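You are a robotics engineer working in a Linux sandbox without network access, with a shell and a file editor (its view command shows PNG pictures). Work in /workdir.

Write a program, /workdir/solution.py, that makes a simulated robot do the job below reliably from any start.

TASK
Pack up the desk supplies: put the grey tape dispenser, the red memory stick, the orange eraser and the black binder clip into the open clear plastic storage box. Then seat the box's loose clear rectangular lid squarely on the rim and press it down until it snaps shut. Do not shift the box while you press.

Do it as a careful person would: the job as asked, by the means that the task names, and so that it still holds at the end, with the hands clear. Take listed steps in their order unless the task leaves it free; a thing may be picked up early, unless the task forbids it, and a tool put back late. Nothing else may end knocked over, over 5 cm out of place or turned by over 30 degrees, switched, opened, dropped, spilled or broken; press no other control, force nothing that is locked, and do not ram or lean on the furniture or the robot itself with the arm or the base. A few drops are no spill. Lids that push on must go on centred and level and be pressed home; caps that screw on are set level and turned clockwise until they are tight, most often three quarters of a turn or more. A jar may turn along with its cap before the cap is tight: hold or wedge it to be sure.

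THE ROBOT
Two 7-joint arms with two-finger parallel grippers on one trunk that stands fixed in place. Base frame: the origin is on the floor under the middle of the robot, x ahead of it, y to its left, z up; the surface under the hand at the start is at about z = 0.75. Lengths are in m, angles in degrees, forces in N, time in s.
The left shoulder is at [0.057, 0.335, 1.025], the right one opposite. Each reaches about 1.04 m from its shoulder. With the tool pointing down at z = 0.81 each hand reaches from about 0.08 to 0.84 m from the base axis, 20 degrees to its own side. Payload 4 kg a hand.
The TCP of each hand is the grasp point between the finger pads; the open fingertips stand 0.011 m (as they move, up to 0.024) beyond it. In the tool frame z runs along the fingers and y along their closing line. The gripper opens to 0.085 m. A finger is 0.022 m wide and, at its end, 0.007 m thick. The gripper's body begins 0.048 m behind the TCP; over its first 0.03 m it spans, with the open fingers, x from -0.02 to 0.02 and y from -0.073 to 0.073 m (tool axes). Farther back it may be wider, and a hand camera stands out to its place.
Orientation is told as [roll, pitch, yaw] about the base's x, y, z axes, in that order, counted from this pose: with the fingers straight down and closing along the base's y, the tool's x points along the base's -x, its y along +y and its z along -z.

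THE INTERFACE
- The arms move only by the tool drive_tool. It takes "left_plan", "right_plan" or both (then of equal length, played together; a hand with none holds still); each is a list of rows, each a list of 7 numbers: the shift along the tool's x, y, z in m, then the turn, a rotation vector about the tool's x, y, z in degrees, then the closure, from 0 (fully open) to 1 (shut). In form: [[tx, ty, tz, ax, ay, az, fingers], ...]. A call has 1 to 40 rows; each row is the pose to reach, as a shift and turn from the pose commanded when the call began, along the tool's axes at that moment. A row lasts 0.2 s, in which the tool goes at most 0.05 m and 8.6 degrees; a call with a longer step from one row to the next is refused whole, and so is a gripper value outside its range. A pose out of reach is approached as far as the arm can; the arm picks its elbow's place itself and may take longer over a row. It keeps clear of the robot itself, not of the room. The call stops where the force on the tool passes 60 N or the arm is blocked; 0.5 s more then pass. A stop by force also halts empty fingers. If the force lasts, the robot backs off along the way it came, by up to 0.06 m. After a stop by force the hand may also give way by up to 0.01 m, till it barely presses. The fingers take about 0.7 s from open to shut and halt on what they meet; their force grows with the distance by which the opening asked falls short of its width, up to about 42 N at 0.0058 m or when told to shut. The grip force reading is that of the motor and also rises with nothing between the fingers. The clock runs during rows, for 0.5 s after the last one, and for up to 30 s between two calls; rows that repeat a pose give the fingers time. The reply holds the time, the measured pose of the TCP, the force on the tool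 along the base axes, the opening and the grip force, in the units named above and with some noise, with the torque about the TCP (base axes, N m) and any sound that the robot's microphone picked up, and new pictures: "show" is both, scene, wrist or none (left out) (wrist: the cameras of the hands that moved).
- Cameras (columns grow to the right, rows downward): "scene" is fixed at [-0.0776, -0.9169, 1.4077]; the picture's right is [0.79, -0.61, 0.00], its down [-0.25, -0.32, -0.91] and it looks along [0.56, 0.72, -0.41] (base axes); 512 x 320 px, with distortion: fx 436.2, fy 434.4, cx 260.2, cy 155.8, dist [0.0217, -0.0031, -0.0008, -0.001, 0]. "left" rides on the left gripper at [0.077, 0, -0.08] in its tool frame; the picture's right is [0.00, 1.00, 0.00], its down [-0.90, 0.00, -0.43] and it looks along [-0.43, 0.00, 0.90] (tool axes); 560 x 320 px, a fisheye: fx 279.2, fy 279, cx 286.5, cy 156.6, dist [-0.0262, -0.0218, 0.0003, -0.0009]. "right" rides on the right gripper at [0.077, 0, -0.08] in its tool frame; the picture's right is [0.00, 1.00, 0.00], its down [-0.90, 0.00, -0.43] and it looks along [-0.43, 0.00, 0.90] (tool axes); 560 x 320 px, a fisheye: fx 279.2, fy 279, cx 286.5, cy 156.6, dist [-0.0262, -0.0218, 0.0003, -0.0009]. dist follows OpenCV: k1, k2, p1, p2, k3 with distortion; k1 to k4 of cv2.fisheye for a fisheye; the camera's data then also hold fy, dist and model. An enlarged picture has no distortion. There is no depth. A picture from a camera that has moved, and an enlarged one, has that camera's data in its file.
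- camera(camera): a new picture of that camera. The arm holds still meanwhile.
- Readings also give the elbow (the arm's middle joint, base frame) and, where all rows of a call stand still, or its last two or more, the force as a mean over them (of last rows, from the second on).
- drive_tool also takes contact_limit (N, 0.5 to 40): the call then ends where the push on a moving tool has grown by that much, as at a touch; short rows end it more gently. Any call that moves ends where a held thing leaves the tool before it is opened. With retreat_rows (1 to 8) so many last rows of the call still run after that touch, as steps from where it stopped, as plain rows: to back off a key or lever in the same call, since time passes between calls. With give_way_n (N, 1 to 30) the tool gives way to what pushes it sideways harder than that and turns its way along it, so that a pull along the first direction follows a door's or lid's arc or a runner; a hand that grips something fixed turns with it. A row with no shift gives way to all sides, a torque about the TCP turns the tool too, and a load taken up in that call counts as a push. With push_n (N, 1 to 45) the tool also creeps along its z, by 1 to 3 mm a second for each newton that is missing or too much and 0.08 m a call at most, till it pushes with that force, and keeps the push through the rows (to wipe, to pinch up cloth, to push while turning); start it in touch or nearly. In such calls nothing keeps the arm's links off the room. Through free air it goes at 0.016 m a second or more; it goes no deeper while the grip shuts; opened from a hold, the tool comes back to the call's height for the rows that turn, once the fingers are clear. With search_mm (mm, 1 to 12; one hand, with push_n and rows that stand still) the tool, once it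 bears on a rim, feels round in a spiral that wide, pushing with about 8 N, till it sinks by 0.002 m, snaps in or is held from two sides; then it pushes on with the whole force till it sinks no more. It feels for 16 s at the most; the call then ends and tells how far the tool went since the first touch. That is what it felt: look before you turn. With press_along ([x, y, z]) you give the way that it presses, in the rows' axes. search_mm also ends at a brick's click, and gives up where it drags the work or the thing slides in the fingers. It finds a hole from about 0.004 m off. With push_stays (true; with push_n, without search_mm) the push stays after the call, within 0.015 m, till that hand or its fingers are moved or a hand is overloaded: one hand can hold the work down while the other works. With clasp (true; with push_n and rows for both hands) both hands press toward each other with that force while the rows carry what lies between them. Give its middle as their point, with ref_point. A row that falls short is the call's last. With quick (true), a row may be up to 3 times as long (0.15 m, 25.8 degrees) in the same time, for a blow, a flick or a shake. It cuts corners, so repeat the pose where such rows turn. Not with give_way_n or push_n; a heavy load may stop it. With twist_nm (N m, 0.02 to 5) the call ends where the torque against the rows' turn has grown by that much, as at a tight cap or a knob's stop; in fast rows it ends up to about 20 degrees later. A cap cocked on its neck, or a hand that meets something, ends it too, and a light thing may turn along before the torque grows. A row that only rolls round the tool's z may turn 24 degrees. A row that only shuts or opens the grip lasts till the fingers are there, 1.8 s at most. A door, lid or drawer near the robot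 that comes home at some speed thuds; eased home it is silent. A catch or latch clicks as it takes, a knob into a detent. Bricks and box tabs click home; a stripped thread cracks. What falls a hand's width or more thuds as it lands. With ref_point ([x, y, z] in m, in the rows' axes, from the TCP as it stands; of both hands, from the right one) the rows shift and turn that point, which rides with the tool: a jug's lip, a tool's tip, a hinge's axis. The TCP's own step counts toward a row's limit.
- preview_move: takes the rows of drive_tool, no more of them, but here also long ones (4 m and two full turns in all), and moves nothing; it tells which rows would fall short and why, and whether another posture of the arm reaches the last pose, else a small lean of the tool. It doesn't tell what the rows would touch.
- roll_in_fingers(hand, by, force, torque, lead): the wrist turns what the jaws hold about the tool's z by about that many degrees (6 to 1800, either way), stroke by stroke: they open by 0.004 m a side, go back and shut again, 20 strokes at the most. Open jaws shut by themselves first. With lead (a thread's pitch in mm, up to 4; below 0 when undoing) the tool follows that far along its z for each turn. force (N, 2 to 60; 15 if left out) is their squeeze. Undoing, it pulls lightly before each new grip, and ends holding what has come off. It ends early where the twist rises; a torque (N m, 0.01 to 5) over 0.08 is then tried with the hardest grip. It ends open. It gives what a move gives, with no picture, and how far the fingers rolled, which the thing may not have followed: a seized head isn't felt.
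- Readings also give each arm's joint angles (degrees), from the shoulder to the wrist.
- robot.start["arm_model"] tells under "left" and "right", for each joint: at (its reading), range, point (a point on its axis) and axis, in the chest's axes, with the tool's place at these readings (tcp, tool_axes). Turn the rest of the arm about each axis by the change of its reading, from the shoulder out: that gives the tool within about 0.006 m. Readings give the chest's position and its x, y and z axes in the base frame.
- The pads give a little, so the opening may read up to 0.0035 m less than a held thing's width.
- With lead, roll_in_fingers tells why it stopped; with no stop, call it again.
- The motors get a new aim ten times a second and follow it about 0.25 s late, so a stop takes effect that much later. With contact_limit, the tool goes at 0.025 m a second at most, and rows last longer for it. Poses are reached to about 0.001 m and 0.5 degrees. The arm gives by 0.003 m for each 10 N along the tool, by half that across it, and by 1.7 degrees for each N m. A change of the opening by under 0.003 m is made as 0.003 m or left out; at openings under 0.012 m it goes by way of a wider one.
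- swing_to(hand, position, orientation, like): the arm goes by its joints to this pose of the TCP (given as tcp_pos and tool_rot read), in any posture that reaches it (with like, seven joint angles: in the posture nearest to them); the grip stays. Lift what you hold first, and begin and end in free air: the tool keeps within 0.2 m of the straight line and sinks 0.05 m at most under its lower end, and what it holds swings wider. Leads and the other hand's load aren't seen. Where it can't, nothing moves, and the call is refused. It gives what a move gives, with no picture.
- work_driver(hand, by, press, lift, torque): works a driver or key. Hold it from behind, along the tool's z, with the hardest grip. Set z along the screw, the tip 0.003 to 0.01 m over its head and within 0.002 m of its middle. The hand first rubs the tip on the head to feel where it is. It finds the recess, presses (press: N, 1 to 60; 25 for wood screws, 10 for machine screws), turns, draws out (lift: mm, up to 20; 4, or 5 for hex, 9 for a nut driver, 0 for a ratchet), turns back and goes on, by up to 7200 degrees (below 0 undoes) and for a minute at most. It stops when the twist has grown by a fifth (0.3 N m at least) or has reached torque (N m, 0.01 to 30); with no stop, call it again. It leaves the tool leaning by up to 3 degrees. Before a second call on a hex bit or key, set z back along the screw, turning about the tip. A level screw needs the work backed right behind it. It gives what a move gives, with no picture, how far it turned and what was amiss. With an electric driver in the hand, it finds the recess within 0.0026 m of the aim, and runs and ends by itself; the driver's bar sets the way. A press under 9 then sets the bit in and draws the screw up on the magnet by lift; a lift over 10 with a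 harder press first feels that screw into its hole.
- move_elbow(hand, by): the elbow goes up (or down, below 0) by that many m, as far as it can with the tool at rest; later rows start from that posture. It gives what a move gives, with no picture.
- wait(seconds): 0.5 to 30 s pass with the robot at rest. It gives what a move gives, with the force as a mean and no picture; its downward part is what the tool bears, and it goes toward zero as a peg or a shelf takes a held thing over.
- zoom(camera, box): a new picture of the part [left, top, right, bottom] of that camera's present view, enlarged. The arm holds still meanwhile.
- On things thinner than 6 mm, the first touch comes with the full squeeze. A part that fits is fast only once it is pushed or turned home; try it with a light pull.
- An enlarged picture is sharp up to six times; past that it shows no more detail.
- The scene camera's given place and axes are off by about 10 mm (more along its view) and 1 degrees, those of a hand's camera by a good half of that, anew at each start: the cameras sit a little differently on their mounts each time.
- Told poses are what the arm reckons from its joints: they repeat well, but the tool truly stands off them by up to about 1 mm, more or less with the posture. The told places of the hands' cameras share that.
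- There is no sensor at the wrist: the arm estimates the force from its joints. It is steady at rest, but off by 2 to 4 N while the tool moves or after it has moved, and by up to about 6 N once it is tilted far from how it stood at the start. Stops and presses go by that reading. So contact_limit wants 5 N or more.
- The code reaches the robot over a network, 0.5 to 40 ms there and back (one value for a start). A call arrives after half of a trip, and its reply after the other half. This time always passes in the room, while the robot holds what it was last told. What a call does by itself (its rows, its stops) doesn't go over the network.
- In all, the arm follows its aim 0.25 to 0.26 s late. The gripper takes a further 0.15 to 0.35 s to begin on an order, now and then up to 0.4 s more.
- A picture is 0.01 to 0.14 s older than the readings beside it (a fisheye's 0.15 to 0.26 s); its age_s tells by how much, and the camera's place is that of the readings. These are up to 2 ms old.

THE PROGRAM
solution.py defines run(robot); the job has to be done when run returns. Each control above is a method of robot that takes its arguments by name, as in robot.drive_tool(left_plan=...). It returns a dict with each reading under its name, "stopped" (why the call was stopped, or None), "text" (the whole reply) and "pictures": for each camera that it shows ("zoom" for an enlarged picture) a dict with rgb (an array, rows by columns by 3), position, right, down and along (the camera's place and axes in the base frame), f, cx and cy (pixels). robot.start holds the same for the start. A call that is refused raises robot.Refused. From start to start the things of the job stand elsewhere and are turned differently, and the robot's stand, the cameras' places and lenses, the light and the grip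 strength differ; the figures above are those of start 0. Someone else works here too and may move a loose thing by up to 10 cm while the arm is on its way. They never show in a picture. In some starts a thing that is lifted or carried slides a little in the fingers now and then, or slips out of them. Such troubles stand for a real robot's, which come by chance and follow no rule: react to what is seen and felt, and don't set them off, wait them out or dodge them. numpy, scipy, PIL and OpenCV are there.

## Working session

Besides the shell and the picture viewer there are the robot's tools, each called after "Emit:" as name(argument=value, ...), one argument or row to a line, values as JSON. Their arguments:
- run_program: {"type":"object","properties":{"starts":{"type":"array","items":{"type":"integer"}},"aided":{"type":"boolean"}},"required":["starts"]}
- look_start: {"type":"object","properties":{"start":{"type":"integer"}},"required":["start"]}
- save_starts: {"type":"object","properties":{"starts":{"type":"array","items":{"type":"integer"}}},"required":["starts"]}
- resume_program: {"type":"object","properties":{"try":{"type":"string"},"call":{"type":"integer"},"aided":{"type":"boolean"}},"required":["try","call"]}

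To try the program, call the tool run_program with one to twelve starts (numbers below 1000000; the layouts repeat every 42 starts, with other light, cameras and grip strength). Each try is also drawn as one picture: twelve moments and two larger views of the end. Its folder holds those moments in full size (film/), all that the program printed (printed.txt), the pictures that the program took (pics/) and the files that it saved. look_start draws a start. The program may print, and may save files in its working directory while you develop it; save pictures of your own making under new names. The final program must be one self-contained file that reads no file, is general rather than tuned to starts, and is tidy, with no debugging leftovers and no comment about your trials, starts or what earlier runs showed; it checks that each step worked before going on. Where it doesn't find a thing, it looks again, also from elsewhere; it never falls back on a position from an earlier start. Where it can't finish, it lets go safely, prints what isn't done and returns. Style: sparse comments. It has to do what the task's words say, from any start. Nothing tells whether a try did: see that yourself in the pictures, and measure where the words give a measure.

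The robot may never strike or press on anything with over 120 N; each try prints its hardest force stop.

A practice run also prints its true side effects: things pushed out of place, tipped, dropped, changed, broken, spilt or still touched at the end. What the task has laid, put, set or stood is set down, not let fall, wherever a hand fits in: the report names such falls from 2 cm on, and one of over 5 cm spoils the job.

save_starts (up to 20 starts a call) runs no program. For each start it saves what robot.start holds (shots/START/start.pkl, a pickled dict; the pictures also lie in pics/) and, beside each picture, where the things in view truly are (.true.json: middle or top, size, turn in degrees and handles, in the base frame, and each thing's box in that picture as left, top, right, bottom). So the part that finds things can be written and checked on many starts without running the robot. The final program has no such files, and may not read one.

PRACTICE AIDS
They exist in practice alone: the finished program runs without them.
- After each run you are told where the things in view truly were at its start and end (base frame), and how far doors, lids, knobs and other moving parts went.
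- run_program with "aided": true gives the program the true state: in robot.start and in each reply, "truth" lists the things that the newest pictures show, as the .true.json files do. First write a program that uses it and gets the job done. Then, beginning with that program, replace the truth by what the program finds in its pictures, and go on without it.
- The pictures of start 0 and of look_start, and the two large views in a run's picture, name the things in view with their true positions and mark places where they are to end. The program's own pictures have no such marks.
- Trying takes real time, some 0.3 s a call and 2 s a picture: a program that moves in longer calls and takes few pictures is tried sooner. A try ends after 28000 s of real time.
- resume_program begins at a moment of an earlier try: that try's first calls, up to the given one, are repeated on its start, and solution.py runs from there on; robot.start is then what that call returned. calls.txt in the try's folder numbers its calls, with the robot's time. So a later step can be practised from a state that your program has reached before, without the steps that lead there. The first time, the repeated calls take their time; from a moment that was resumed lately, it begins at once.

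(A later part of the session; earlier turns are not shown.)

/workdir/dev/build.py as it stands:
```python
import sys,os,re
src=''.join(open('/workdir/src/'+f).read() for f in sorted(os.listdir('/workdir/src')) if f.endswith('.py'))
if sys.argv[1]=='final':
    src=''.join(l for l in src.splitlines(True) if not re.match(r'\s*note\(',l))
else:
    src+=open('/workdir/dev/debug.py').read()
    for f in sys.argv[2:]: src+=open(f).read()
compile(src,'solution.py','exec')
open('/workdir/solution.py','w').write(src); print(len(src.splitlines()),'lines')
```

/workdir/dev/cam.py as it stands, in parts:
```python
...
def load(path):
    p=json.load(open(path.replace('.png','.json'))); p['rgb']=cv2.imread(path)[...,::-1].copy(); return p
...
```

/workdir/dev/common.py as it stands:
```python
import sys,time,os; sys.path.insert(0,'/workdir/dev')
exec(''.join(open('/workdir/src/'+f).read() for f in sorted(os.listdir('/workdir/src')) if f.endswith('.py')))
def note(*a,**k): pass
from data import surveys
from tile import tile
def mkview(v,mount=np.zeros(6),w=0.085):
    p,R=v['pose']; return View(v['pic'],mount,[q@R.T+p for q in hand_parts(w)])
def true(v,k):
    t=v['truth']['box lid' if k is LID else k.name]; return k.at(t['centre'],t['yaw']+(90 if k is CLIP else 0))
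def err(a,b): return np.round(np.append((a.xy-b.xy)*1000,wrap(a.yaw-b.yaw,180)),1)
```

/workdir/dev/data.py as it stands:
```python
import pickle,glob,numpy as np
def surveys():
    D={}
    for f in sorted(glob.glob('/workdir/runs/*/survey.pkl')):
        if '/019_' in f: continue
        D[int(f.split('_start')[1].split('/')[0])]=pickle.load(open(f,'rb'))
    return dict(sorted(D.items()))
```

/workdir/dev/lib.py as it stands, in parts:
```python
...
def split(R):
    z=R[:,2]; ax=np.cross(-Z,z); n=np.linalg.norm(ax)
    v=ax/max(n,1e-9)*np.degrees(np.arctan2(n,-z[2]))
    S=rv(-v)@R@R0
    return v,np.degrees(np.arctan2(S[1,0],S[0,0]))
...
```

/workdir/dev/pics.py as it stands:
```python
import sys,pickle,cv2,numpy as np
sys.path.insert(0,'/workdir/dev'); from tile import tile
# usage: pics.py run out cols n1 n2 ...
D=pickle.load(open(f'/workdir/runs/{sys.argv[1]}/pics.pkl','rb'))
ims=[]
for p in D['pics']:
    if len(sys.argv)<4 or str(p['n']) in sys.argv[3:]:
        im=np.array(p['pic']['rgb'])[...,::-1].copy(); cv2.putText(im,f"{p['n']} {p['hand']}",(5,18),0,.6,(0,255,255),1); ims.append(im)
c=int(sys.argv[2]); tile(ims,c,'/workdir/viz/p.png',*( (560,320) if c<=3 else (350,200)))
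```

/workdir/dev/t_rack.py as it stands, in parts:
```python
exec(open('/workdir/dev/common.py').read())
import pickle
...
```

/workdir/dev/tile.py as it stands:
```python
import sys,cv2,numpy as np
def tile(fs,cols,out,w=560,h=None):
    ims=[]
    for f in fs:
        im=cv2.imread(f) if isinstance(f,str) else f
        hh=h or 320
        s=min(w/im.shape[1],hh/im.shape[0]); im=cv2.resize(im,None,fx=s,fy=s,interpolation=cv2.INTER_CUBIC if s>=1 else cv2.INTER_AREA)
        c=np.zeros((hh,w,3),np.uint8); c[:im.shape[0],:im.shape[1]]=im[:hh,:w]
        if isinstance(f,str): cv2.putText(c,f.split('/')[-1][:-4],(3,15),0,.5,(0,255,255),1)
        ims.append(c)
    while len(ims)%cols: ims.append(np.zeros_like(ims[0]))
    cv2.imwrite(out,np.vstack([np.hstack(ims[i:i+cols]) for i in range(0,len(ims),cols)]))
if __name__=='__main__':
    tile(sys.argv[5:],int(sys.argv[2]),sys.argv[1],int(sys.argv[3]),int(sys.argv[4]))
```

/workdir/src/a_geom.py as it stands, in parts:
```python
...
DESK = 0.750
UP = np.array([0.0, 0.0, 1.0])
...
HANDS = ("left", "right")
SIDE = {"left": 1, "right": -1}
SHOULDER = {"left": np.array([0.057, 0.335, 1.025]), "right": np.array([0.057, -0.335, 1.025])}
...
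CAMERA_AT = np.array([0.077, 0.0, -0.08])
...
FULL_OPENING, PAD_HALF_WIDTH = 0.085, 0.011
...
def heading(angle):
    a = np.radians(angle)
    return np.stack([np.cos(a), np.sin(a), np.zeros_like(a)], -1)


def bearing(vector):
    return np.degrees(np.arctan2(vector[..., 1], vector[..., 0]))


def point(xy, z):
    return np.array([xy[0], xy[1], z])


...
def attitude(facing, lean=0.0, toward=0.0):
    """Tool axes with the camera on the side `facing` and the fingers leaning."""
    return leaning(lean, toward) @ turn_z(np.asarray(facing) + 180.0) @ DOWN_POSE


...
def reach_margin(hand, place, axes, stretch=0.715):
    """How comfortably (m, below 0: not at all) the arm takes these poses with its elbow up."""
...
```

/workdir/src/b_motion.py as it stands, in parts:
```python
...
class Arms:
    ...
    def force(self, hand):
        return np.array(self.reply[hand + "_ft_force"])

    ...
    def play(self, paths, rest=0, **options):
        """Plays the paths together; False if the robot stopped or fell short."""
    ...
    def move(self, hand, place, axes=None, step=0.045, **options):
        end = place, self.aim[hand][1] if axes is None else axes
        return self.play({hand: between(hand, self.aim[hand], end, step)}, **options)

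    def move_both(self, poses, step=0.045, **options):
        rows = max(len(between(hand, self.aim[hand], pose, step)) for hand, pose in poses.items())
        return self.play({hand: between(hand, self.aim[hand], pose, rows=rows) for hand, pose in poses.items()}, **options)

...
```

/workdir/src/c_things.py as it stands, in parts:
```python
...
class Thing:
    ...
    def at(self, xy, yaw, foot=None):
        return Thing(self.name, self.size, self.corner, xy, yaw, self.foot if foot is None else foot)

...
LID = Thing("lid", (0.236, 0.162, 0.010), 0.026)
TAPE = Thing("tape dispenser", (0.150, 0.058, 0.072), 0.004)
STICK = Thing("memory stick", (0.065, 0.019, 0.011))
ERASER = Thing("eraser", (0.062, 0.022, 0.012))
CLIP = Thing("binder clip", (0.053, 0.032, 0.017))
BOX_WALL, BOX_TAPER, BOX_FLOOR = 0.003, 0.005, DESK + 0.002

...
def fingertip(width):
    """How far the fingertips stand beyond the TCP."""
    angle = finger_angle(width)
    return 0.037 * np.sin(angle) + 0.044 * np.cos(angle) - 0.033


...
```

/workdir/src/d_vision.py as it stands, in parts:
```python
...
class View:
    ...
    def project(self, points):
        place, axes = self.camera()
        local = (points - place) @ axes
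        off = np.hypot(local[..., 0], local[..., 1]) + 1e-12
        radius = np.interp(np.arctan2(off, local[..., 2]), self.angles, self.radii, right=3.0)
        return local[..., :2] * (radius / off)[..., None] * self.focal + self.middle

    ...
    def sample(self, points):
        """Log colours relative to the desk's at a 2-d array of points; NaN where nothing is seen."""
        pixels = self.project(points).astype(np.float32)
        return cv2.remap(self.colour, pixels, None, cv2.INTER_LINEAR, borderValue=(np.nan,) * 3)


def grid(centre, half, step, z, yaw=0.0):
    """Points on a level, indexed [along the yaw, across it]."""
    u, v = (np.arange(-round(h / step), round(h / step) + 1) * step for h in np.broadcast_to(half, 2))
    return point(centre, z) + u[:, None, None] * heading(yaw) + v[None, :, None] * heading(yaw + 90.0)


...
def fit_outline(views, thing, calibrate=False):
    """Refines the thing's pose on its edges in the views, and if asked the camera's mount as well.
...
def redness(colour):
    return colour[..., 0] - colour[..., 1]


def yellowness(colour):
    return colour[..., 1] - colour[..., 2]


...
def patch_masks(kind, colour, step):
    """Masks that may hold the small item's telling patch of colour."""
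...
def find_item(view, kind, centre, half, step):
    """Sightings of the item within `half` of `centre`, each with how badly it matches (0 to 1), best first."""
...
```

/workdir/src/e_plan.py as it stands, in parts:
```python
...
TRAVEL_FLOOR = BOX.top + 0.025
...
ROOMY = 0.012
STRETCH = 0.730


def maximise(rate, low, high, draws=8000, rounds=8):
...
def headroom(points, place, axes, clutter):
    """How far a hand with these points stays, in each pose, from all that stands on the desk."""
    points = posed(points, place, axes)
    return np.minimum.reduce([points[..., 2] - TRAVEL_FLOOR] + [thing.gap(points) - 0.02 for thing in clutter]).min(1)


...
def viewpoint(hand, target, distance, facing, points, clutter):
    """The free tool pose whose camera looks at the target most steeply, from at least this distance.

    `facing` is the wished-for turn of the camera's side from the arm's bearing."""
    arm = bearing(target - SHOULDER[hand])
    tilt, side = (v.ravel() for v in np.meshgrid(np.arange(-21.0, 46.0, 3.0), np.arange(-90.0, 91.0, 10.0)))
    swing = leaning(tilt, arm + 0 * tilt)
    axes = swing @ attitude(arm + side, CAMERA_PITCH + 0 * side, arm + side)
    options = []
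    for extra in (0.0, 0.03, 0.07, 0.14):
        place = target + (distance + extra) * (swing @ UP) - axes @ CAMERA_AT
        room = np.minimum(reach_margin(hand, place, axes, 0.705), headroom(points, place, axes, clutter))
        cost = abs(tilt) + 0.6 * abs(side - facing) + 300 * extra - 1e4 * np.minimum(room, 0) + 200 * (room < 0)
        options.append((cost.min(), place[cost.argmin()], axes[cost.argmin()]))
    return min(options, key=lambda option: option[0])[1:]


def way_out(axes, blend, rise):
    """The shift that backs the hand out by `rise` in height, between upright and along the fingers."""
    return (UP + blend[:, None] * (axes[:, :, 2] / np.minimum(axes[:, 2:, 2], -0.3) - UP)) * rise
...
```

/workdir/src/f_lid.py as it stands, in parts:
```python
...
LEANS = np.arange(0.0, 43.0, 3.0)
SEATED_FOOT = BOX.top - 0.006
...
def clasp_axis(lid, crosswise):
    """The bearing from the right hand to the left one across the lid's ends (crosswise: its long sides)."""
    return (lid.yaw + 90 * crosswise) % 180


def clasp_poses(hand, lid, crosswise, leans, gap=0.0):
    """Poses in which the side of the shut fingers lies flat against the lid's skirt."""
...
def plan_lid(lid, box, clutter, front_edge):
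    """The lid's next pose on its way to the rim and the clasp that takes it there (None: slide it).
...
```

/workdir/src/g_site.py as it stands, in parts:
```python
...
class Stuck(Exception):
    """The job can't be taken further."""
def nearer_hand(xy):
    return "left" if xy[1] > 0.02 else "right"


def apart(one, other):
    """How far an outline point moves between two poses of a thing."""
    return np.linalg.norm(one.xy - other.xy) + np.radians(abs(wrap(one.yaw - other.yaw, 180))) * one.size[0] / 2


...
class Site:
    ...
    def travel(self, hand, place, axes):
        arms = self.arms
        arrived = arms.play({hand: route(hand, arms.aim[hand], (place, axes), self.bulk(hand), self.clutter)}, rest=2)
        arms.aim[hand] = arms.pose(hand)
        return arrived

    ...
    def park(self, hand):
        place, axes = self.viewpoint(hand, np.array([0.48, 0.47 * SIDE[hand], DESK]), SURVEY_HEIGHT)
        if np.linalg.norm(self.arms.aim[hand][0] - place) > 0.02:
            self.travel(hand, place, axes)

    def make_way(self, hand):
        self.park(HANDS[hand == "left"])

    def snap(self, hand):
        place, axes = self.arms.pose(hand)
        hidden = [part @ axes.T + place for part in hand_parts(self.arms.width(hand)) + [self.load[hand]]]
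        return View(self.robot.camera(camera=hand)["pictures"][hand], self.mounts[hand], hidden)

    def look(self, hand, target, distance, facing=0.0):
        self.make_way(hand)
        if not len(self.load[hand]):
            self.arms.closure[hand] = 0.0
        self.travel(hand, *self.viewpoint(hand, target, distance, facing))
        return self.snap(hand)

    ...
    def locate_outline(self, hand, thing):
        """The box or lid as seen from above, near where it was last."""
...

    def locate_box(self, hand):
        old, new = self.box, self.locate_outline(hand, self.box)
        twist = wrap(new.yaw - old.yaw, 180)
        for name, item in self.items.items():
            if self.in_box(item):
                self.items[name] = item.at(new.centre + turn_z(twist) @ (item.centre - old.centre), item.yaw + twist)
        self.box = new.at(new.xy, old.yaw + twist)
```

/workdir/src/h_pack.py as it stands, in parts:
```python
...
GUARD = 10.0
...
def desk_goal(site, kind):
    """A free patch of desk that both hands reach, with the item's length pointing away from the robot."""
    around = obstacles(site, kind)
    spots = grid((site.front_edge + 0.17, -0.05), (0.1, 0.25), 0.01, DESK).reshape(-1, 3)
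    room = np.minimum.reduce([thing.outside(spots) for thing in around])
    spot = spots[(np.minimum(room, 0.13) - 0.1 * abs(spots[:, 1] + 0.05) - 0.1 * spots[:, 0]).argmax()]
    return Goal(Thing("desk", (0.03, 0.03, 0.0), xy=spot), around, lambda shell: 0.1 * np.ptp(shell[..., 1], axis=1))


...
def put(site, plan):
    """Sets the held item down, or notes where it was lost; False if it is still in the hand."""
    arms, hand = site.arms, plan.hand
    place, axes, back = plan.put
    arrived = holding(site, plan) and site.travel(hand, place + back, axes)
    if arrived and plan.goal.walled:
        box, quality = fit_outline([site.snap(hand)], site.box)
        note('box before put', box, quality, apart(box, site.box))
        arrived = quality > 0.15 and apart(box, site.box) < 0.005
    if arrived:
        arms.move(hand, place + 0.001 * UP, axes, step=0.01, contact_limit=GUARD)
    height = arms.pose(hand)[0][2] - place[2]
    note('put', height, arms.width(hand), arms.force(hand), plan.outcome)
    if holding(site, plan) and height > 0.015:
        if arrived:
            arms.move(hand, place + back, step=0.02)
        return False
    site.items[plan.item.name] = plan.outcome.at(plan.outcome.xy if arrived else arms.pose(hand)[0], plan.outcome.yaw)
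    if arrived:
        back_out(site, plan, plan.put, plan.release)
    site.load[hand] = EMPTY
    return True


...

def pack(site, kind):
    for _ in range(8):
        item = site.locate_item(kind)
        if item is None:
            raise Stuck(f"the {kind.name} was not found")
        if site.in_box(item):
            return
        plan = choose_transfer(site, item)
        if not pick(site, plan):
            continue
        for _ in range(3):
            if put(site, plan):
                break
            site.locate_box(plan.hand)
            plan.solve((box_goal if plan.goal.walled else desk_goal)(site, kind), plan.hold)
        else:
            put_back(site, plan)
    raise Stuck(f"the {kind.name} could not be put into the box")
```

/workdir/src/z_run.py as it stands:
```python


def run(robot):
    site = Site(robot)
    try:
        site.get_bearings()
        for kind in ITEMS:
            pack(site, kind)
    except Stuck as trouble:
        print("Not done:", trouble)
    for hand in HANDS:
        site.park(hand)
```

View /workdir/viz/p.png

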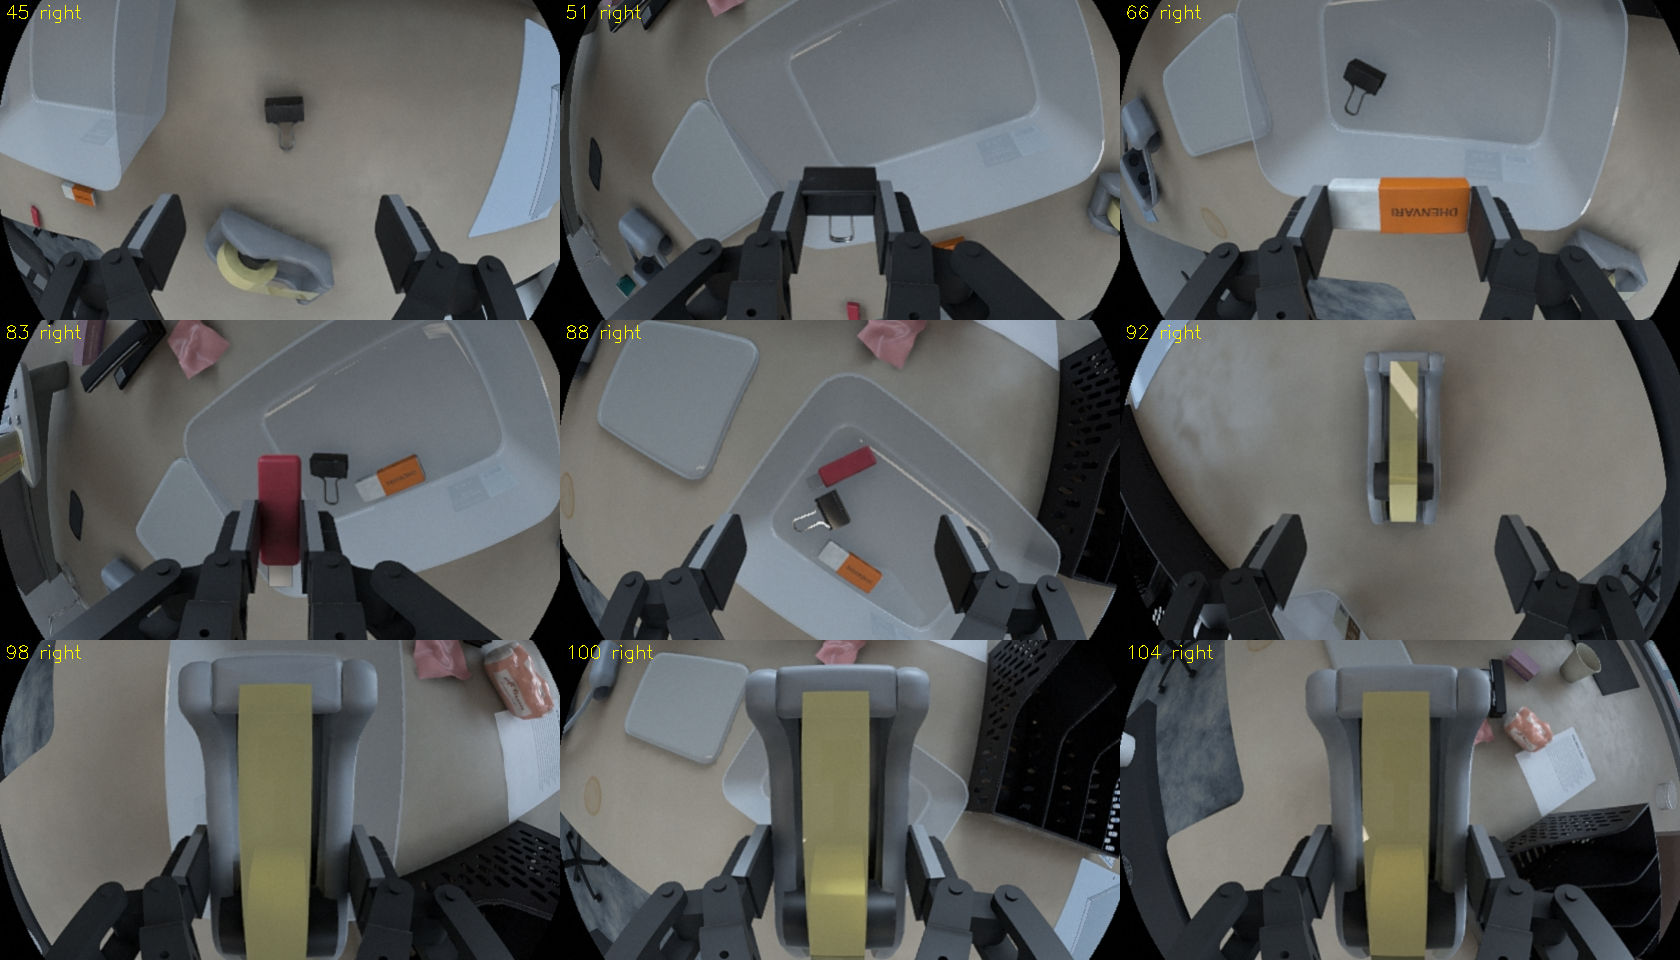

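```bash
cd /workdir; python - <<'E'
def sub(p,a,b,n=1):
    s=open(p).read(); assert s.count(a)>=1,(p,a); open(p,'w').write(s.replace(a,b))
sub('src/c_things.py','0.003, 0.005, DESK + 0.002','0.003, 0.005, DESK + 0.004')
sub('src/e_plan.py','''    options = []
    for extra in (0.0, 0.03, 0.07, 0.14):
        place = target + (distance + extra) * (swing @ UP) - axes @ CAMERA_AT
        room = np.minimum(reach_margin(hand, place, axes, 0.705), headroom(points, place, axes, clutter))
        cost = abs(tilt) + 0.6 * abs(side - facing) + 300 * extra - 1e4 * np.minimum(room, 0) + 200 * (room < 0)
        options.append((cost.min(), place[cost.argmin()], axes[cost.argmin()]))
    return min(options, key=lambda option: option[0])[1:]
''','''    options = []
    for extra in (0.0, 0.03, 0.07, 0.14):
        place = target + (distance + extra) * (swing @ UP) - axes @ CAMERA_AT
        room = np.minimum(reach_margin(hand, place, axes, 0.705), headroom(points, place, axes, clutter))
        cost = np.where(room > 0, abs(tilt) + 0.6 * abs(side - facing) + 300 * extra, np.inf)
        options.append((cost.min(), place[cost.argmin()], axes[cost.argmin()]))
    cost, *pose = min(options, key=lambda option: option[0])
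    if np.isinf(cost):
        return viewpoint(hand, target + 0.25 * (RESTING_SPOT[hand] - target), distance + 0.03, facing, points, clutter)
    return pose
''')
sub('src/e_plan.py','''STRETCH = 0.730
''','''STRETCH = 0.730
RESTING_SPOT = {hand: np.array([0.48, 0.47 * SIDE[hand], DESK]) for hand in HANDS}
''')
sub('src/g_site.py','np.array([0.48, 0.47 * SIDE[hand], DESK])','RESTING_SPOT[hand]')
sub('src/g_site.py','''        if not len(self.load[hand]):
            self.arms.closure[hand] = 0.0
''','''        self.arms.closure[hand] = 0.0
''')
sub('src/g_site.py','''    def locate_box(self, hand):
        old, new''','''    def locate_box(self):
        hand = "left" if len(self.load["right"]) else "right"
        old, new''')
sub('src/h_pack.py','site.locate_box(plan.hand)','site.locate_box()')
sub('src/h_pack.py','if arrived and plan.goal.walled:','if arrived and plan.goal.walled and not plan.heavy:')
sub('src/h_pack.py','''(0.1, 0.25), 0.01''','''(0.1, 0.16), 0.01''')
sub('src/h_pack.py','grid((site.front_edge + 0.17, -0.05)','grid((site.front_edge + 0.15, 0.0)')
sub('src/h_pack.py','np.minimum(room, 0.13) - 0.1 * abs(spots[:, 1] + 0.05) - 0.1 * spots[:, 0]','np.minimum(room, 0.09) - 0.1 * abs(spots[:, 1] + 0.05) - 0.05 * spots[:, 0]')
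sub('src/z_run.py','''            pack(site, kind)
''','''            pack(site, kind)
        close_box(site)
''')
E
cat > src/i_close.py <<'E'


# ---------------------------------------------------------------- closing

CLASP_GAP, CLASP_SQUEEZE = 0.012, 0.0045
LONGEST_SLIDE = 0.14


def touch_poses(hand, spots, width):
    """Tool places and axes that put the fingertips on these spots, leaning as reach demands."""
    arm = bearing(spots[0] - SHOULDER[hand]) + 0 * LEANS
    axes = attitude(arm, LEANS, arm)
    places = np.array(spots)[:, None] - axes @ (-PAD_HALF_WIDTH, 0, fingertip(width))
    raised = places + UP * max(TRAVEL_FLOOR - spots[0][2], 0.03)
    margin = reach_margin(hand, np.vstack([places, raised]), axes, STRETCH).min(0)
    best = (np.minimum(margin, 0.015) - 0.0002 * abs(LEANS - 12)).argmax()
    return places[:, best], raised[:, best], axes[best]


def in_place(view, thing):
    found, quality = fit_outline([view], thing)
    note('in place?', found, quality, apart(found, thing))
    return quality > 0.15 and apart(found, thing) < 0.006


def slide_lid(site, target):
    """Draws the lid over the desk under the open fingertips."""
    arms, lid = site.arms, site.lid
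    hand, shift = nearer_hand(lid.xy), target.centre - lid.centre
    shift /= np.ceil(np.linalg.norm(shift) / LONGEST_SLIDE)
    start = point(lid.xy, lid.top)
    (start, _), (above, _), axes = touch_poses(hand, [start, start + shift], FULL_OPENING)
    site.make_way(hand)
    arms.closure[hand] = 0.0
    if not site.travel(hand, above, axes) or not in_place(site.snap(hand), lid):
        return
    arms.move(hand, start + 0.012 * UP, axes, step=0.02, contact_limit=GUARD)
    arms.move(hand, start - 0.005 * UP, step=0.002, contact_limit=6)
    touch = arms.pose(hand)[0]
    note('touch', touch - start, arms.force(hand))
    if abs(touch[2] - start[2]) < 0.004:
        arms.move(hand, touch - 0.002 * UP, step=0.002)
        arms.move(hand, touch - 0.002 * UP + shift, step=0.015)
        site.lid = lid.at(lid.xy + (arms.pose(hand)[0] - touch)[:2], lid.yaw)
    arms.move(hand, point(arms.pose(hand)[0], above[2]))


class Clasp:
    """The lid between the sides of both hands' shut fingers; it is too wide for one gripper."""

    def __init__(self, site, crosswise, leans):
        self.site, self.arms, self.crosswise, self.leans = site, site.arms, crosswise, leans
        self.lid = site.lid

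    def poses(self, lid, gap=-CLASP_SQUEEZE):
        return {hand: clasp_poses(hand, lid, self.crosswise, self.leans[hand], gap) for hand in HANDS}

    def raised(self, lid):
        return lid.at(lid.xy, lid.yaw, max(TRAVEL_FLOOR, lid.foot + 0.035))

    def holds(self):
        span = np.linalg.norm(self.arms.pose("left")[0] - self.arms.pose("right")[0])
        (left, _), (right, _) = self.poses(self.lid).values()
        note('clasp', span - np.linalg.norm(left - right), self.arms.force('left'), self.arms.force('right'), self.lid)
        return span - np.linalg.norm(left - right) > 0.7 * CLASP_SQUEEZE

    def take(self):
        site, arms, lid = self.site, self.arms, self.lid
        site.make_way("left")
        for hand, pose in self.poses(self.raised(lid), CLASP_GAP).items():
            arms.closure[hand] = 1.0
            if not site.travel(hand, *pose):
                return False
        if lid.foot == DESK and not in_place(site.snap("left"), lid):
            return False
        if arms.move_both(self.poses(lid, CLASP_GAP), step=0.01, rest=1, contact_limit=GUARD):
            arms.move_both(self.poses(lid), step=0.003, rest=1)
            if self.holds():
                return True
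        self.let_go()
        return False

    def carry(self, target, step=0.02):
        start = self.lid
        twist = clasp_axis(target, self.crosswise) - clasp_axis(start, self.crosswise)
        shift = target.centre - start.centre
        rows = int(1.5 * max(np.linalg.norm(shift) / step, abs(twist) / 3)) + 2
        eased = (1 - np.cos(np.linspace(0, np.pi, rows + 1)[1:])) / 2
        return self.follow([start.at(start.xy + t * shift[:2], start.yaw + t * twist, start.foot + t * shift[2]) for t in eased])

    def follow(self, way):
        poses = [self.poses(lid) for lid in way]
        arrived = self.arms.play({hand: [pose[hand] for pose in poses] for hand in HANDS})
        self.lid = way[-1]
        if not arrived:
            moved = np.mean([self.arms.pose(hand)[0] - poses[-1][hand][0] for hand in HANDS], 0)
            self.lid = min(way, key=lambda lid: np.linalg.norm(lid.centre - way[-1].centre - moved))
        return self.holds() and arrived

    def let_go(self):
        self.arms.move_both(self.poses(self.lid, CLASP_GAP), step=0.004)
        self.arms.move_both(self.poses(self.raised(self.lid), CLASP_GAP), step=0.02)


def move_lid(site, target, crosswise, leans):
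    clasp, start = Clasp(site, crosswise, leans), site.lid
    if not clasp.take():
        return False
    arrived = (clasp.carry(clasp.raised(start)) and clasp.carry(clasp.raised(target))
               and clasp.carry(target.at(target.xy, target.yaw, target.foot + 0.012), 0.012)
               and clasp.carry(target.at(target.xy, target.yaw, target.foot - 0.001), 0.003))
    clasp.let_go()
    site.lid = clasp.lid.at(clasp.lid.xy, clasp.lid.yaw, target.foot if arrived else DESK)
    return arrived


def press_lid(site):
    arms, hand = site.arms, "right"
    top = point(site.box.xy, SEATED_FOOT + LID.size[2])
    (seat,), (above,), axes = touch_poses(hand, [top], 0.0)
    site.make_way(hand)
    arms.closure[hand] = 1.0
    site.travel(hand, above, axes)
    arms.move(hand, seat - 0.006 * UP, axes, step=0.002, contact_limit=6)
    note('lid touch', arms.pose(hand)[0] - seat, arms.force(hand), arms.snapped)
    arms.move(hand, seat - 0.02 * UP, step=0.0015, contact_limit=20)
    note('lid press', arms.pose(hand)[0] - seat, arms.force(hand), arms.snapped)
    arms.move(hand, seat + 0.012 * UP, axes, step=0.01)
    arms.move(hand, seat - 0.006 * UP, axes, step=0.002, contact_limit=6)
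    note('lid probe', arms.pose(hand)[0] - seat, arms.force(hand), arms.snapped)
    arms.move(hand, above, axes, step=0.02)
    return arms.snapped


def close_box(site):
    for _ in range(12):
        site.locate_box()
        site.lid = site.locate_outline(nearer_hand(site.lid.xy), site.lid)
        step = plan_lid(site.lid, site.box, site.clutter, site.front_edge)
        if step is None:
            raise Stuck("the lid can't be brought onto the box")
        target, clasp = step
        if clasp is None:
            slide_lid(site, target)
        elif move_lid(site, target, *clasp) and target.foot > DESK:
            if press_lid(site):
                return
            raise Stuck("the lid did not snap")
    raise Stuck("the lid is not on the box")
E
python dev/build.py dev
```

```text
1392 lines
```

Emit:
run_program(
  starts=[0,1,2],
  aided=true,
)

```text
start 0: the program ran to its end; ended at 241 s after 122 calls; force stops 0; side effects: usb stick on the floor; usb stick was dropped, not set down; memory stick was let fall 87 cm into its place; picture: runs/022_start0/film.png
truly, at the start (base frame, m): tape dispenser middle [0.507, -0.267, 0.786], turned 55.0 degrees; storage box middle [0.768, -0.091, 0.801], turned -104.0 degrees; memory stick middle [0.518, 0.179, 0.755], turned 144.0 degrees; eraser middle [0.588, -0.011, 0.756], turned 78.0 degrees; binder clip middle [0.578, 0.447, 0.758], turned -168.0 degrees
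truly, at the end (base frame, m): tape dispenser middle [0.507, -0.267, 0.786], turned 55.0 degrees; storage box middle [0.768, -0.091, 0.801], turned -104.0 degrees; eraser middle [0.766, -0.03, 0.76], turned 32.0 degrees; binder clip middle [0.791, -0.164, 0.762], turned -27.0 degrees
truly, parts that move: stapler arm turns from -22 (shut) to 0 (open) degrees: -22 at the start, -22 to -22 on the way, -22 at the end; clip box lid turns from 0 (shut) to 150 (open) degrees: -0 at the start, -0 to -0 on the way, -0 at the end
Not done: the memory stick was not found
calls 122 pics 41 cpu 10

start 1: the program ran to its end; ended at 212 s after 111 calls; force stops 0; side effects: none; picture: runs/022_start1/film.png
truly, at the start (base frame, m): tape dispenser middle [0.558, -0.388, 0.786], turned -157.0 degrees; storage box middle [0.756, -0.127, 0.801], turned 5.0 degrees; memory stick middle [0.698, 0.229, 0.755], turned -164.0 degrees; eraser middle [0.727, -0.288, 0.756], turned 173.0 degrees; binder clip middle [0.732, 0.126, 0.758], turned 146.0 degrees
truly, at the end (base frame, m): tape dispenser middle [0.558, -0.388, 0.786], turned -157.0 degrees; storage box middle [0.756, -0.127, 0.801], turned 5.0 degrees; memory stick middle [0.698, 0.229, 0.755], turned -164.0 degrees; eraser middle [0.727, -0.288, 0.756], turned 173.0 degrees; binder clip middle [0.824, -0.155, 0.762], turned -18.0 degrees
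truly, parts that move: stapler arm turns from -22 (shut) to 0 (open) degrees: -22 at the start, -22 to -22 on the way, -22 at the end; clip box lid turns from 0 (shut) to 150 (open) degrees: -0 at the start, -0 to -0 on the way, -0 at the end; clear report folder cover flap turns from 0 (shut) to 180 (open) degrees: -0 at the start, -0 to -0 on the way, -0 at the end
Not done: the eraser could not be put into the box
calls 111 pics 46 cpu 15

start 2: the program ran to its end; ended at 373 s after 162 calls; force stops 0; side effects: none; picture: runs/022_start2/film.png
truly, at the start (base frame, m): tape dispenser middle [0.628, -0.258, 0.786], turned 171.0 degrees; storage box middle [0.839, -0.005, 0.801], turned 53.0 degrees; memory stick middle [0.61, 0.209, 0.755], turned 132.0 degrees; eraser middle [0.639, 0.012, 0.756], turned 41.0 degrees; binder clip middle [0.692, 0.224, 0.758], turned -100.0 degrees
truly, at the end (base frame, m): tape dispenser middle [0.826, -0.026, 0.795], turned -156.0 degrees; storage box middle [0.837, -0.006, 0.801], turned 52.0 degrees; memory stick middle [0.834, -0.082, 0.759], turned 30.0 degrees; eraser middle [0.844, 0.031, 0.76], turned 25.0 degrees; binder clip middle [0.858, 0.073, 0.762], turned -64.0 degrees
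truly, parts that move: stapler arm turns from -22 (shut) to 0 (open) degrees: -22 at the start, -22 to -22 on the way, -22 at the end; clip box lid turns from 0 (shut) to 150 (open) degrees: -0 at the start, -0 to -0 on the way, -0 at the end; clear report folder cover flap turns from 0 (shut) to 180 (open) degrees: -0 at the start, -0 to -0 on the way, -0 at the end
calls 162 pics 41 cpu 12
```

```bash
cd /workdir; awk '/tape dispenser <tape/{f=1} f' runs/022_start0/log.txt | cut -c1-230
```

```text
(no output)
```

```bash
cd /workdir; awk '/close look memory/{f=1} f' runs/022_start0/log.txt | head -20| cut -c1-330; echo; awk '/close look eraser/{f=1} f' runs/022_start1/log.txt | head -12 | cut -c1-230; echo; awk '/close look tape/{f=1} f' runs/022_start2/log.txt | cut -c1-230
```

```text
#73 t156 close look memory stick <memory 0.517,0.178,144 err -0.8,-0.6,0.3> 0.0497
#73 t156 plan memory stick right True 0.0141 0.0117 [0.76 17.1 0.11 0 0.91 0.12 0.3 4.58 22.5 16.4 1]
#76 t164 pre-grasp <memory 0.516,0.180,145 err -1.6,1.1,0.6> 0.0722
#79 t172 gripped 0.0652 0.0650 <memory 0.517,0.178,144 err -1.8,0.4,0.3>
#80 t172    TRUE memory stick [0.321, 0.187, 0.526] -6 tilt 34 [0.504, 0.548]
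#80 t174    SAYS drive_tool heard: thud | stopped in row 7 (right hand): the held thing left the tool; the commanded pose is now the measured one (r [0.495 0.148 0.899] [0.2 -1.2 0.3] [29 46 -34 76 30 49 -13])
#81 t174    TRUE memory stick [0.166, 0.237, 0.005] 5 tilt 0 [0.0, 0.011]
#81 t178    SAYS drive_tool heard: thud (r [0.729 -0.103 0.911] [1.8 0.5 0.2] [3 62 -28 36 6 79 -29])
#82 t178 box before put <storag 0.769,-0.090,76 err 1.2,0.8,-0.3> 0.3113 0.0026
#83 t183 put 0.0008 0.0000 [0.6 -0.4 2.7] <memory 0.728,-0.053,77 err 562.3,-290.1,72.2>
#87 t189 close look memory stick None 1.0000

#80 t150 close look eraser <eraser 0.725,-0.288,175 err -2.4,0.1,1.5> 0.2698
#80 t150 plan eraser right True 0.0162 0.0118 [0.76 11.4 -0.31 0 0.69 -0.04 -0.29 179 -15.4 -7.27 0.68]
#82 t155 pre-grasp
#84 t158 close look eraser <eraser 0.725,-0.288,175 err -2.2,-0.2,1.8> 0.2969
#84 t158 plan eraser right True 0.0159 0.0120 [0.57 19.1 0.19 0 0.17 -0.01 -0.28 1.08 1.73 -9.09 0.61]
#86 t162 pre-grasp
#88 t166 close look eraser <eraser 0.725,-0.288,174 err -2.4,0.2,0.7> 0.2756
#88 t166 plan eraser right True 0.0163 0.0118 [0.85 10.3 0.48 0 0.93 -0.06 -0.29 0.41 -10.7 -9.03 0.77]
#90 t170 pre-grasp
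#92 t173 close look eraser <eraser 0.724,-0.288,173 err -2.5,0.1,0.3> 0.3306
#92 t173 plan eraser right True 0.0163 0.0118 [0.85 10.3 0.48 0 0.93 -0.06 -0.29 0.41 -10.7 -9.03 0.77]
#94 t177 pre-grasp

#96 t215 close look tape dispenser <tape d 0.635,-0.260,-8 err 7.2,-2.4,-179.0> 0.1093
#96 t215 plan tape dispenser right False 0.0059 0.0067 [0.1 21.8 -7.8 0 0.75 -0.08 -0.03 -27.1 6.27 -1.8 0.07]
#98 t217 pre-grasp <tape d 0.637,-0.261,-8 err 9.2,-3.1,-179.0> 0.2393
#101 t227 gripped 0.0605 0.0580 <tape d 0.635,-0.260,-8 err 7.2,-2.4,-179.0>
#102 t227    TRUE tape dispenser [0.593, -0.241, 0.913] 171 tilt 0 [0.877, 0.949]
#103 t229    TRUE tape dispenser [0.822, -0.028, 0.921] -155 tilt 13 [0.873, 0.968]
#104 t231    TRUE tape dispenser [0.826, -0.027, 0.799] -156 tilt 13 [0.754, 0.844]
#104 t237 put 0.0015 0.0605 [0.9 -1.6 -1.2] <tape d 0.832,-0.023,25 err 6.0,3.7,-178.6>
#105 t237    TRUE tape dispenser [0.826, -0.026, 0.795] -156 tilt 12 [0.754, 0.837]
#108 t242 close look tape dispenser <tape d 0.837,-0.028,24 err 10.5,-2.3,-180.0> 0.2210
#110 t243 outline right <storag 0.835,-0.007,52 err -1.6,-1.3,0.4> 0.8302
#113 t250 outline left <lid 0.870,0.269,90 err 0.1,-0.6,0.1> 0.8727
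#113 t250 lid plan 0.0019 ([0.768 0.25] 90.07 0.7500 None)
#115 t252 in place? <lid 0.869,0.269,90 err -0.6,-0.8,0.0> 0.7545 0.0008
#117 t259 touch [0.000335 -0.000834 -0.000281] [-1.3 -0.3 6.3]
#119 t260    TRUE box lid [0.769, 0.25, 0.755] -90 tilt 0 [0.75, 0.76]
#123 t270 outline right <storag 0.836,-0.008,52 err -1.0,-1.6,0.3> 0.8774
#126 t277 outline left <lid 0.769,0.249,90 err 0.2,-0.5,0.2> 0.8818
#126 t277 lid plan 0.0079 ([0.743 0.225] 240.2 0.7500 (0 {'left': np.float64(21.0), 'right': np.float64(42.0)}))
#129 t286 in place? <lid 0.768,0.250,90 err -1.3,0.3,0.2> 0.4182 0.0017
#131 t293 clasp 0.0096 [1.4 4.1 0.7] [1.1 -9.2 2.2] <lid 0.769,0.249,90 err -0.8,-1.5,-0.8>
#132 t293    TRUE box lid [0.77, 0.25, 0.881] -89 tilt 0 [0.876, 0.887]
#132 t296 clasp 0.0095 [2 5.9 -1.6] [1.1 -6.6 0.3] <lid 0.769,0.249,90 err -0.8,-0.5,-0.8>
#133 t296    TRUE box lid [0.744, 0.227, 0.882] -119 tilt 1 [0.874, 0.89]
#133 t300 clasp 0.0092 [2.8 8.2 0.1] [-0.5 -7.3 0.2] <lid 0.743,0.225,60 err -1.0,-2.0,-0.8>
#134 t300    TRUE box lid [0.744, 0.228, 0.767] -120 tilt 2 [0.758, 0.775]
#134 t304 clasp 0.0094 [4.8 5.7 1.8] [-1.8 -5.1 2.2] <lid 0.743,0.225,60 err -1.0,-3.0,0.2>
#135 t304    TRUE box lid [0.744, 0.228, 0.755] -119 tilt 0 [0.75, 0.761]
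#135 t306 clasp 0.0091 [5.6 6.2 1.7] [-1.4 -6.9 3.7] <lid 0.743,0.225,60 err -1.0,-3.0,-0.8>
#136 t306    TRUE box lid [0.743, 0.225, 0.755] -120 tilt 0 [0.75, 0.76]
#140 t315 outline right <storag 0.836,-0.007,52 err -1.3,-1.2,0.4> 0.8774
#143 t322 outline left <lid 0.742,0.224,60 err -0.7,-0.7,-0.1> 0.9273
#143 t322 lid plan 0.0200 ([0.836 -0.00718] 52.43 0.8460 (0 {'left': np.float64(42.0), 'right': np.float64(42.0)}))
#146 t329 in place? <lid 0.742,0.227,60 err -1.4,1.7,-0.2> 0.3727 0.0027
#148 t337 clasp 0.0089 [6.4 6 2] [-2.4 -6.2 2.2] <lid 0.742,0.224,60 err -0.7,-2.7,-0.1>
#149 t337    TRUE box lid [0.743, 0.227, 0.882] -120 tilt 1 [0.876, 0.888]
#149 t340 clasp 0.0089 [4.5 6.1 -0.5] [-1.4 -5.5 -0.6] <lid 0.742,0.224,60 err -0.7,-2.7,-0.1>
#150 t340    TRUE box lid [0.837, -0.005, 0.887] -127 tilt 1 [0.879, 0.894]
#150 t345 clasp 0.0096 [5.3 6.1 1.7] [-1.5 -4.6 1.4] <lid 0.836,-0.007,52 err -1.3,-2.2,-0.6>
#151 t345    TRUE box lid [0.837, -0.006, 0.864] -127 tilt 1 [0.856, 0.871]
#151 t346 clasp 0.0092 [6.1 4.7 3.3] [-2 -1.9 1.9] <lid 0.836,-0.007,52 err -1.3,-1.2,-0.6>
#152 t346    TRUE box lid [0.837, -0.006, 0.851] -127 tilt 0 [0.846, 0.857]
#152 t348 clasp 0.0097 [6.8 4.7 3.5] [-0.7 -4.1 4.1] <lid 0.836,-0.007,52 err -1.3,-1.2,-0.6>
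#157 t361 lid touch [0.000491 -1.65e-05 -0.000663] [0.5 -1.7 5.1] False
#158 t364 lid press [0.000691 0.000183 -0.00116] [-1.8 -3.3 17.4] False
#159 t366    SAYS drive_tool heard: snap (r [0.833 -0.0087 0.895] [-0.7 0 0.2] [9 72 -64 36 68 62 -20])
#160 t368 lid probe [0.000291 -0.000317 -0.000863] [-0.1 -1.7 5.3] True
```

```bash
cd /workdir; python dev/pics.py 022_start1 2 80 82; cp viz/p.png viz/p1.png; python dev/pics.py 022_start2 2 96 98 108 110 129 146; python -c "
import cv2,numpy as np
cv2.imwrite('viz/p.png',np.vstack([cv2.imread('viz/p1.png'),cv2.imread('viz/p.png')]))"
```

```text
(no output)
```

View /workdir/viz/p.png

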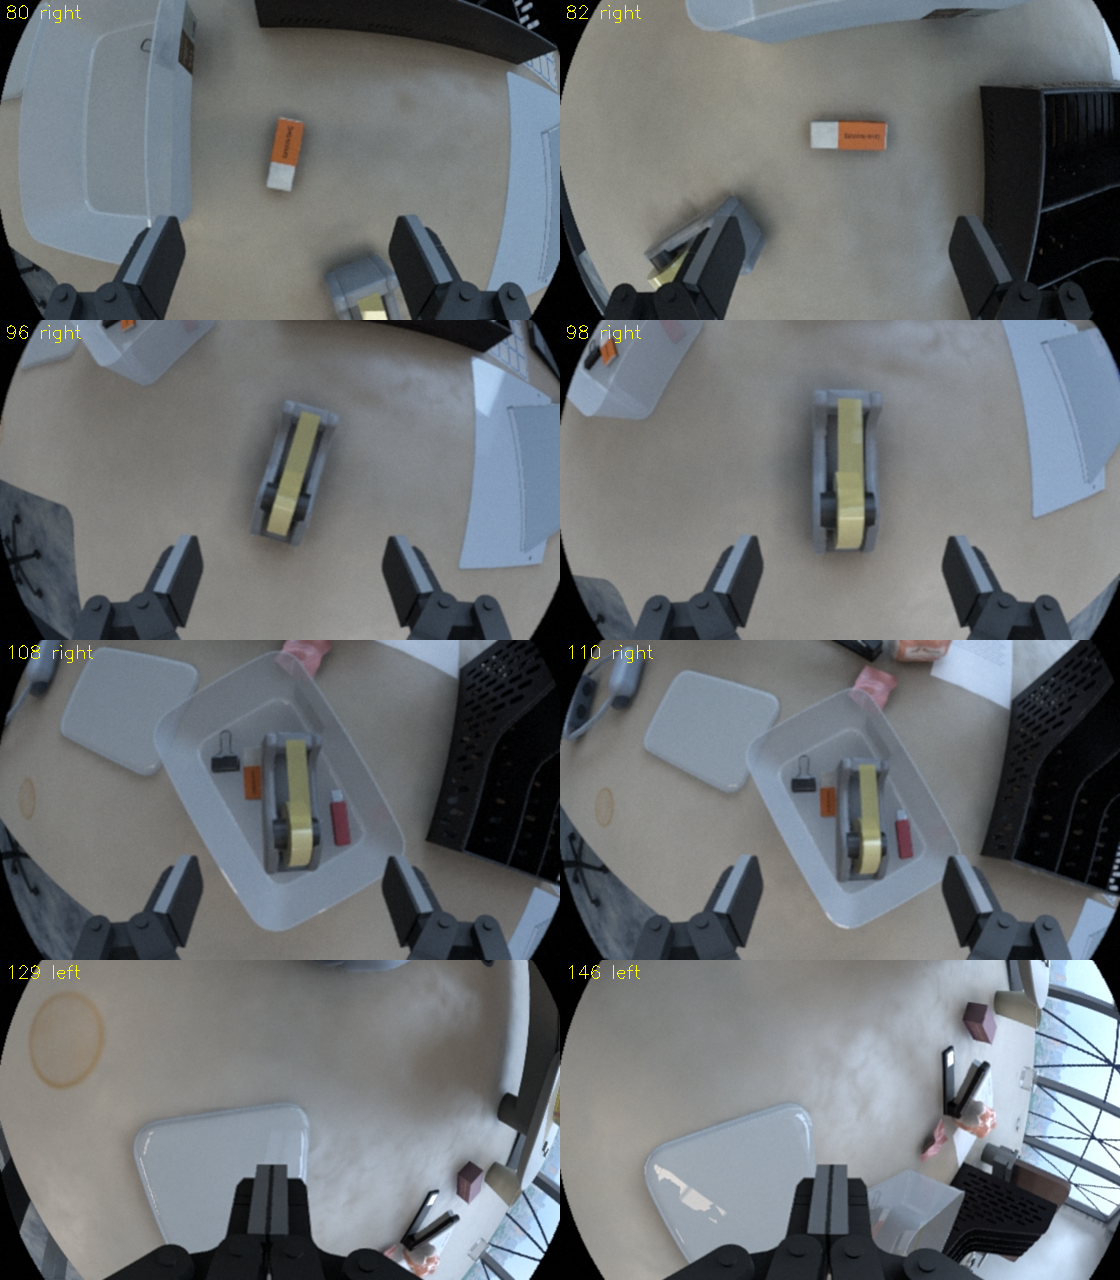

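```bash
cd /workdir; cat >> dev/common.py <<'E'
import glob,pickle
def allpics(pattern='*'):
    "yields (label, record, mount)"
    for f in sorted(glob.glob(f'/workdir/runs/{pattern}/pics.pkl')):
        D=pickle.load(open(f,'rb'))
        if not D['mounts'] or not D['pics'] or not D['pics'][0]['truth']: continue
        for p in D['pics']: yield f"{f.split('/')[3]}#{p['n']}",p,D['mounts'][p['hand']]
def oldpics():
    M=pickle.load(open('/workdir/dev/mounts.pkl','rb'))
    for s,V in surveys().items():
        for i,v in enumerate(V): v['width']=0.085; yield f'old{s}#{i}',v,M[s,v['hand']]
def pic(label):
    r,n=label.split('#')
    for l,p,m in (oldpics() if r.startswith('old') else allpics(r)):
        if l==label: return p,mkview(p,m,p['width'])
E
cat > dev/t1.py <<'E'
exec(open('/workdir/dev/common.py').read())
for lab in ('022_start1#80','022_start1#82','022_start1#86'):
    p,v=pic(lab); T=true(p,ERASER)
    c=v.sample(grid(T.xy,(0.04,0.002),0.004,0.76,T.yaw))[:,0]
    print(lab,np.round(redness(c),2),np.round(yellowness(c),2),sep='\n')
    print(find_item(v,ERASER,T.xy,0.07,0.001), [int(m.sum()) for m in patch_masks(ERASER,v.sample(grid(T.xy,0.07,0.001,0.76)),0.001)])
E
OMP_NUM_THREADS=1 python dev/t1.py
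```

```text
022_start1#80
[-0.02 -0.02 -0.03  0.38  0.49  0.49  0.46  0.51  0.47  0.48  0.52  0.51
  0.43 -0.07 -0.06 -0.06 -0.05 -0.05 -0.01  0.05  0.03]
[ 0.01 -0.01 -0.03  0.23  0.35  0.34  0.33  0.41  0.39  0.41  0.44  0.48
  0.33 -0.06 -0.07 -0.06 -0.06 -0.06  0.    0.05  0.06]
[(<__main__.Thing object at 0x7f585da1e360>, np.float64(0.2962287933327603))] [11, 705]
022_start1#82
[-0.04 -0.06 -0.05  0.33  0.47  0.43  0.49  0.46  0.49  0.47  0.48  0.49
  0.42 -0.06 -0.07 -0.06 -0.06 -0.06 -0.01  0.05  0.02]
[-0.05 -0.06 -0.09  0.14  0.25  0.23  0.32  0.31  0.31  0.32  0.29  0.35
  0.29 -0.09 -0.07 -0.08 -0.07 -0.07 -0.03  0.02  0.03]
[] [0, 387]
022_start1#86
[-0.05 -0.04 -0.07  0.34  0.48  0.45  0.48  0.47  0.47  0.47  0.48  0.48
  0.38 -0.07 -0.07 -0.08 -0.07 -0.07 -0.02  0.03  0.02]
[-0.05 -0.08 -0.09  0.16  0.26  0.3   0.33  0.36  0.33  0.36  0.34  0.4
  0.24 -0.08 -0.07 -0.07 -0.07 -0.07  0.01  0.03  0.02]
[] [0, 473]
```

```bash
cd /workdir; cat > dev/t2.py <<'E'
exec(open('/workdir/dev/common.py').read())
import itertools
R={k.name:[] for k in (STICK,ERASER,CLIP,TAPE)}
for lab,p,m in itertools.chain(oldpics(),allpics()):
    v=None
    for k in (STICK,ERASER,CLIP,TAPE):
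        t=p['truth'].get(k.name)
        if not t or t['centre'][2]>0.8 or t['centre'][2]<0.7: continue
        T=true(p,k)
        if np.linalg.norm(T.xy-p['pic']['position'][:2])>0.25: continue
        v=v or mkview(p,m,p['width'])
        off={STICK.name:-0.007,ERASER.name:-0.012,CLIP.name:-0.016,TAPE.name:0}[k.name]
        c=v.sample(grid(T.xy+off*heading(T.yaw)[:2],(0.005 if k is CLIP else 0.012,0.004),0.002,T.top-(0.012 if k is TAPE else 0.002),T.yaw)).reshape(-1,3)
        if np.isnan(c).any(): continue
        c=np.median(c,0); R[k.name].append((redness(c),yellowness(c),c[1]))
for k,r in R.items():
    print(k,len(r)); print(np.round(np.percentile(np.array(r),(0,2,10,50,90,98,100),axis=0).T,2))
E
OMP_NUM_THREADS=1 python dev/t2.py
```

```text
memory stick 81
[[-0.1  -0.    0.58  0.79  0.91  0.97  0.98]
 [-0.28 -0.28 -0.26 -0.21 -0.14  0.21  0.3 ]
 [-0.94 -0.89 -0.85 -0.73 -0.53 -0.02 -0.01]]
eraser 144
[[-0.02  0.02  0.43  0.49  0.54  0.56  0.63]
 [-0.09 -0.02  0.28  0.45  0.58  0.67  0.73]
 [-0.83 -0.76 -0.43 -0.33 -0.23 -0.04  0.02]]
binder clip 141
[[-0.17 -0.15 -0.12 -0.07  0.02  0.06  0.07]
 [-0.23 -0.17 -0.15 -0.11  0.05  0.19  0.32]
 [-1.48 -1.3  -1.26 -1.04 -0.05  0.02  0.25]]
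tape dispenser 45
[[-0.05 -0.03 -0.02 -0.    0.03  0.03  0.04]
 [-0.    0.    0.24  0.28  0.3   0.33  0.33]
 [-0.09 -0.06 -0.03  0.04  0.11  0.21  0.61]]
```

```bash
cd /workdir; cat > dev/t3.py <<'E'
exec(open('/workdir/dev/common.py').read())
import itertools
ims=[];A=[]
for lab,p,m in itertools.chain(oldpics(),allpics()):
    t=p['truth'].get(TAPE.name)
    if not t or t['centre'][2]>0.8: continue
    T=true(p,TAPE); cam=np.array(p['pic']['position'])
    if np.linalg.norm(T.xy-cam[:2])>0.13 or cam[2]>1.12: continue
    v=mkview(p,m,p['width'])
    G=grid(T.xy,(0.09,0.04),0.0005,DESK+0.048,T.yaw)
    c=v.sample(G)
    if np.isnan(c).mean()>0.05: continue
    A.append(c)
    im=cv2.remap(np.array(p['pic']['rgb']),v.project(G).astype(np.float32),None,cv2.INTER_LINEAR)[...,::-1].copy()
    cv2.rectangle(im,(80-58,180-150),(80+58,180+150),(0,0,255),1)
    ims.append(im)
M=np.nanmean(A,0); im=np.clip(np.exp(M)*150,0,255).astype(np.uint8)[...,::-1].copy()
for k in range(0,361,20): cv2.line(im,(0,k),(6,k),(0,255,0))
ims=[im]+ims; print(len(ims))
tile(ims[:20],10,'/workdir/viz/p.png',161,361)
E
OMP_NUM_THREADS=1 python dev/t3.py
```

```text
20
```

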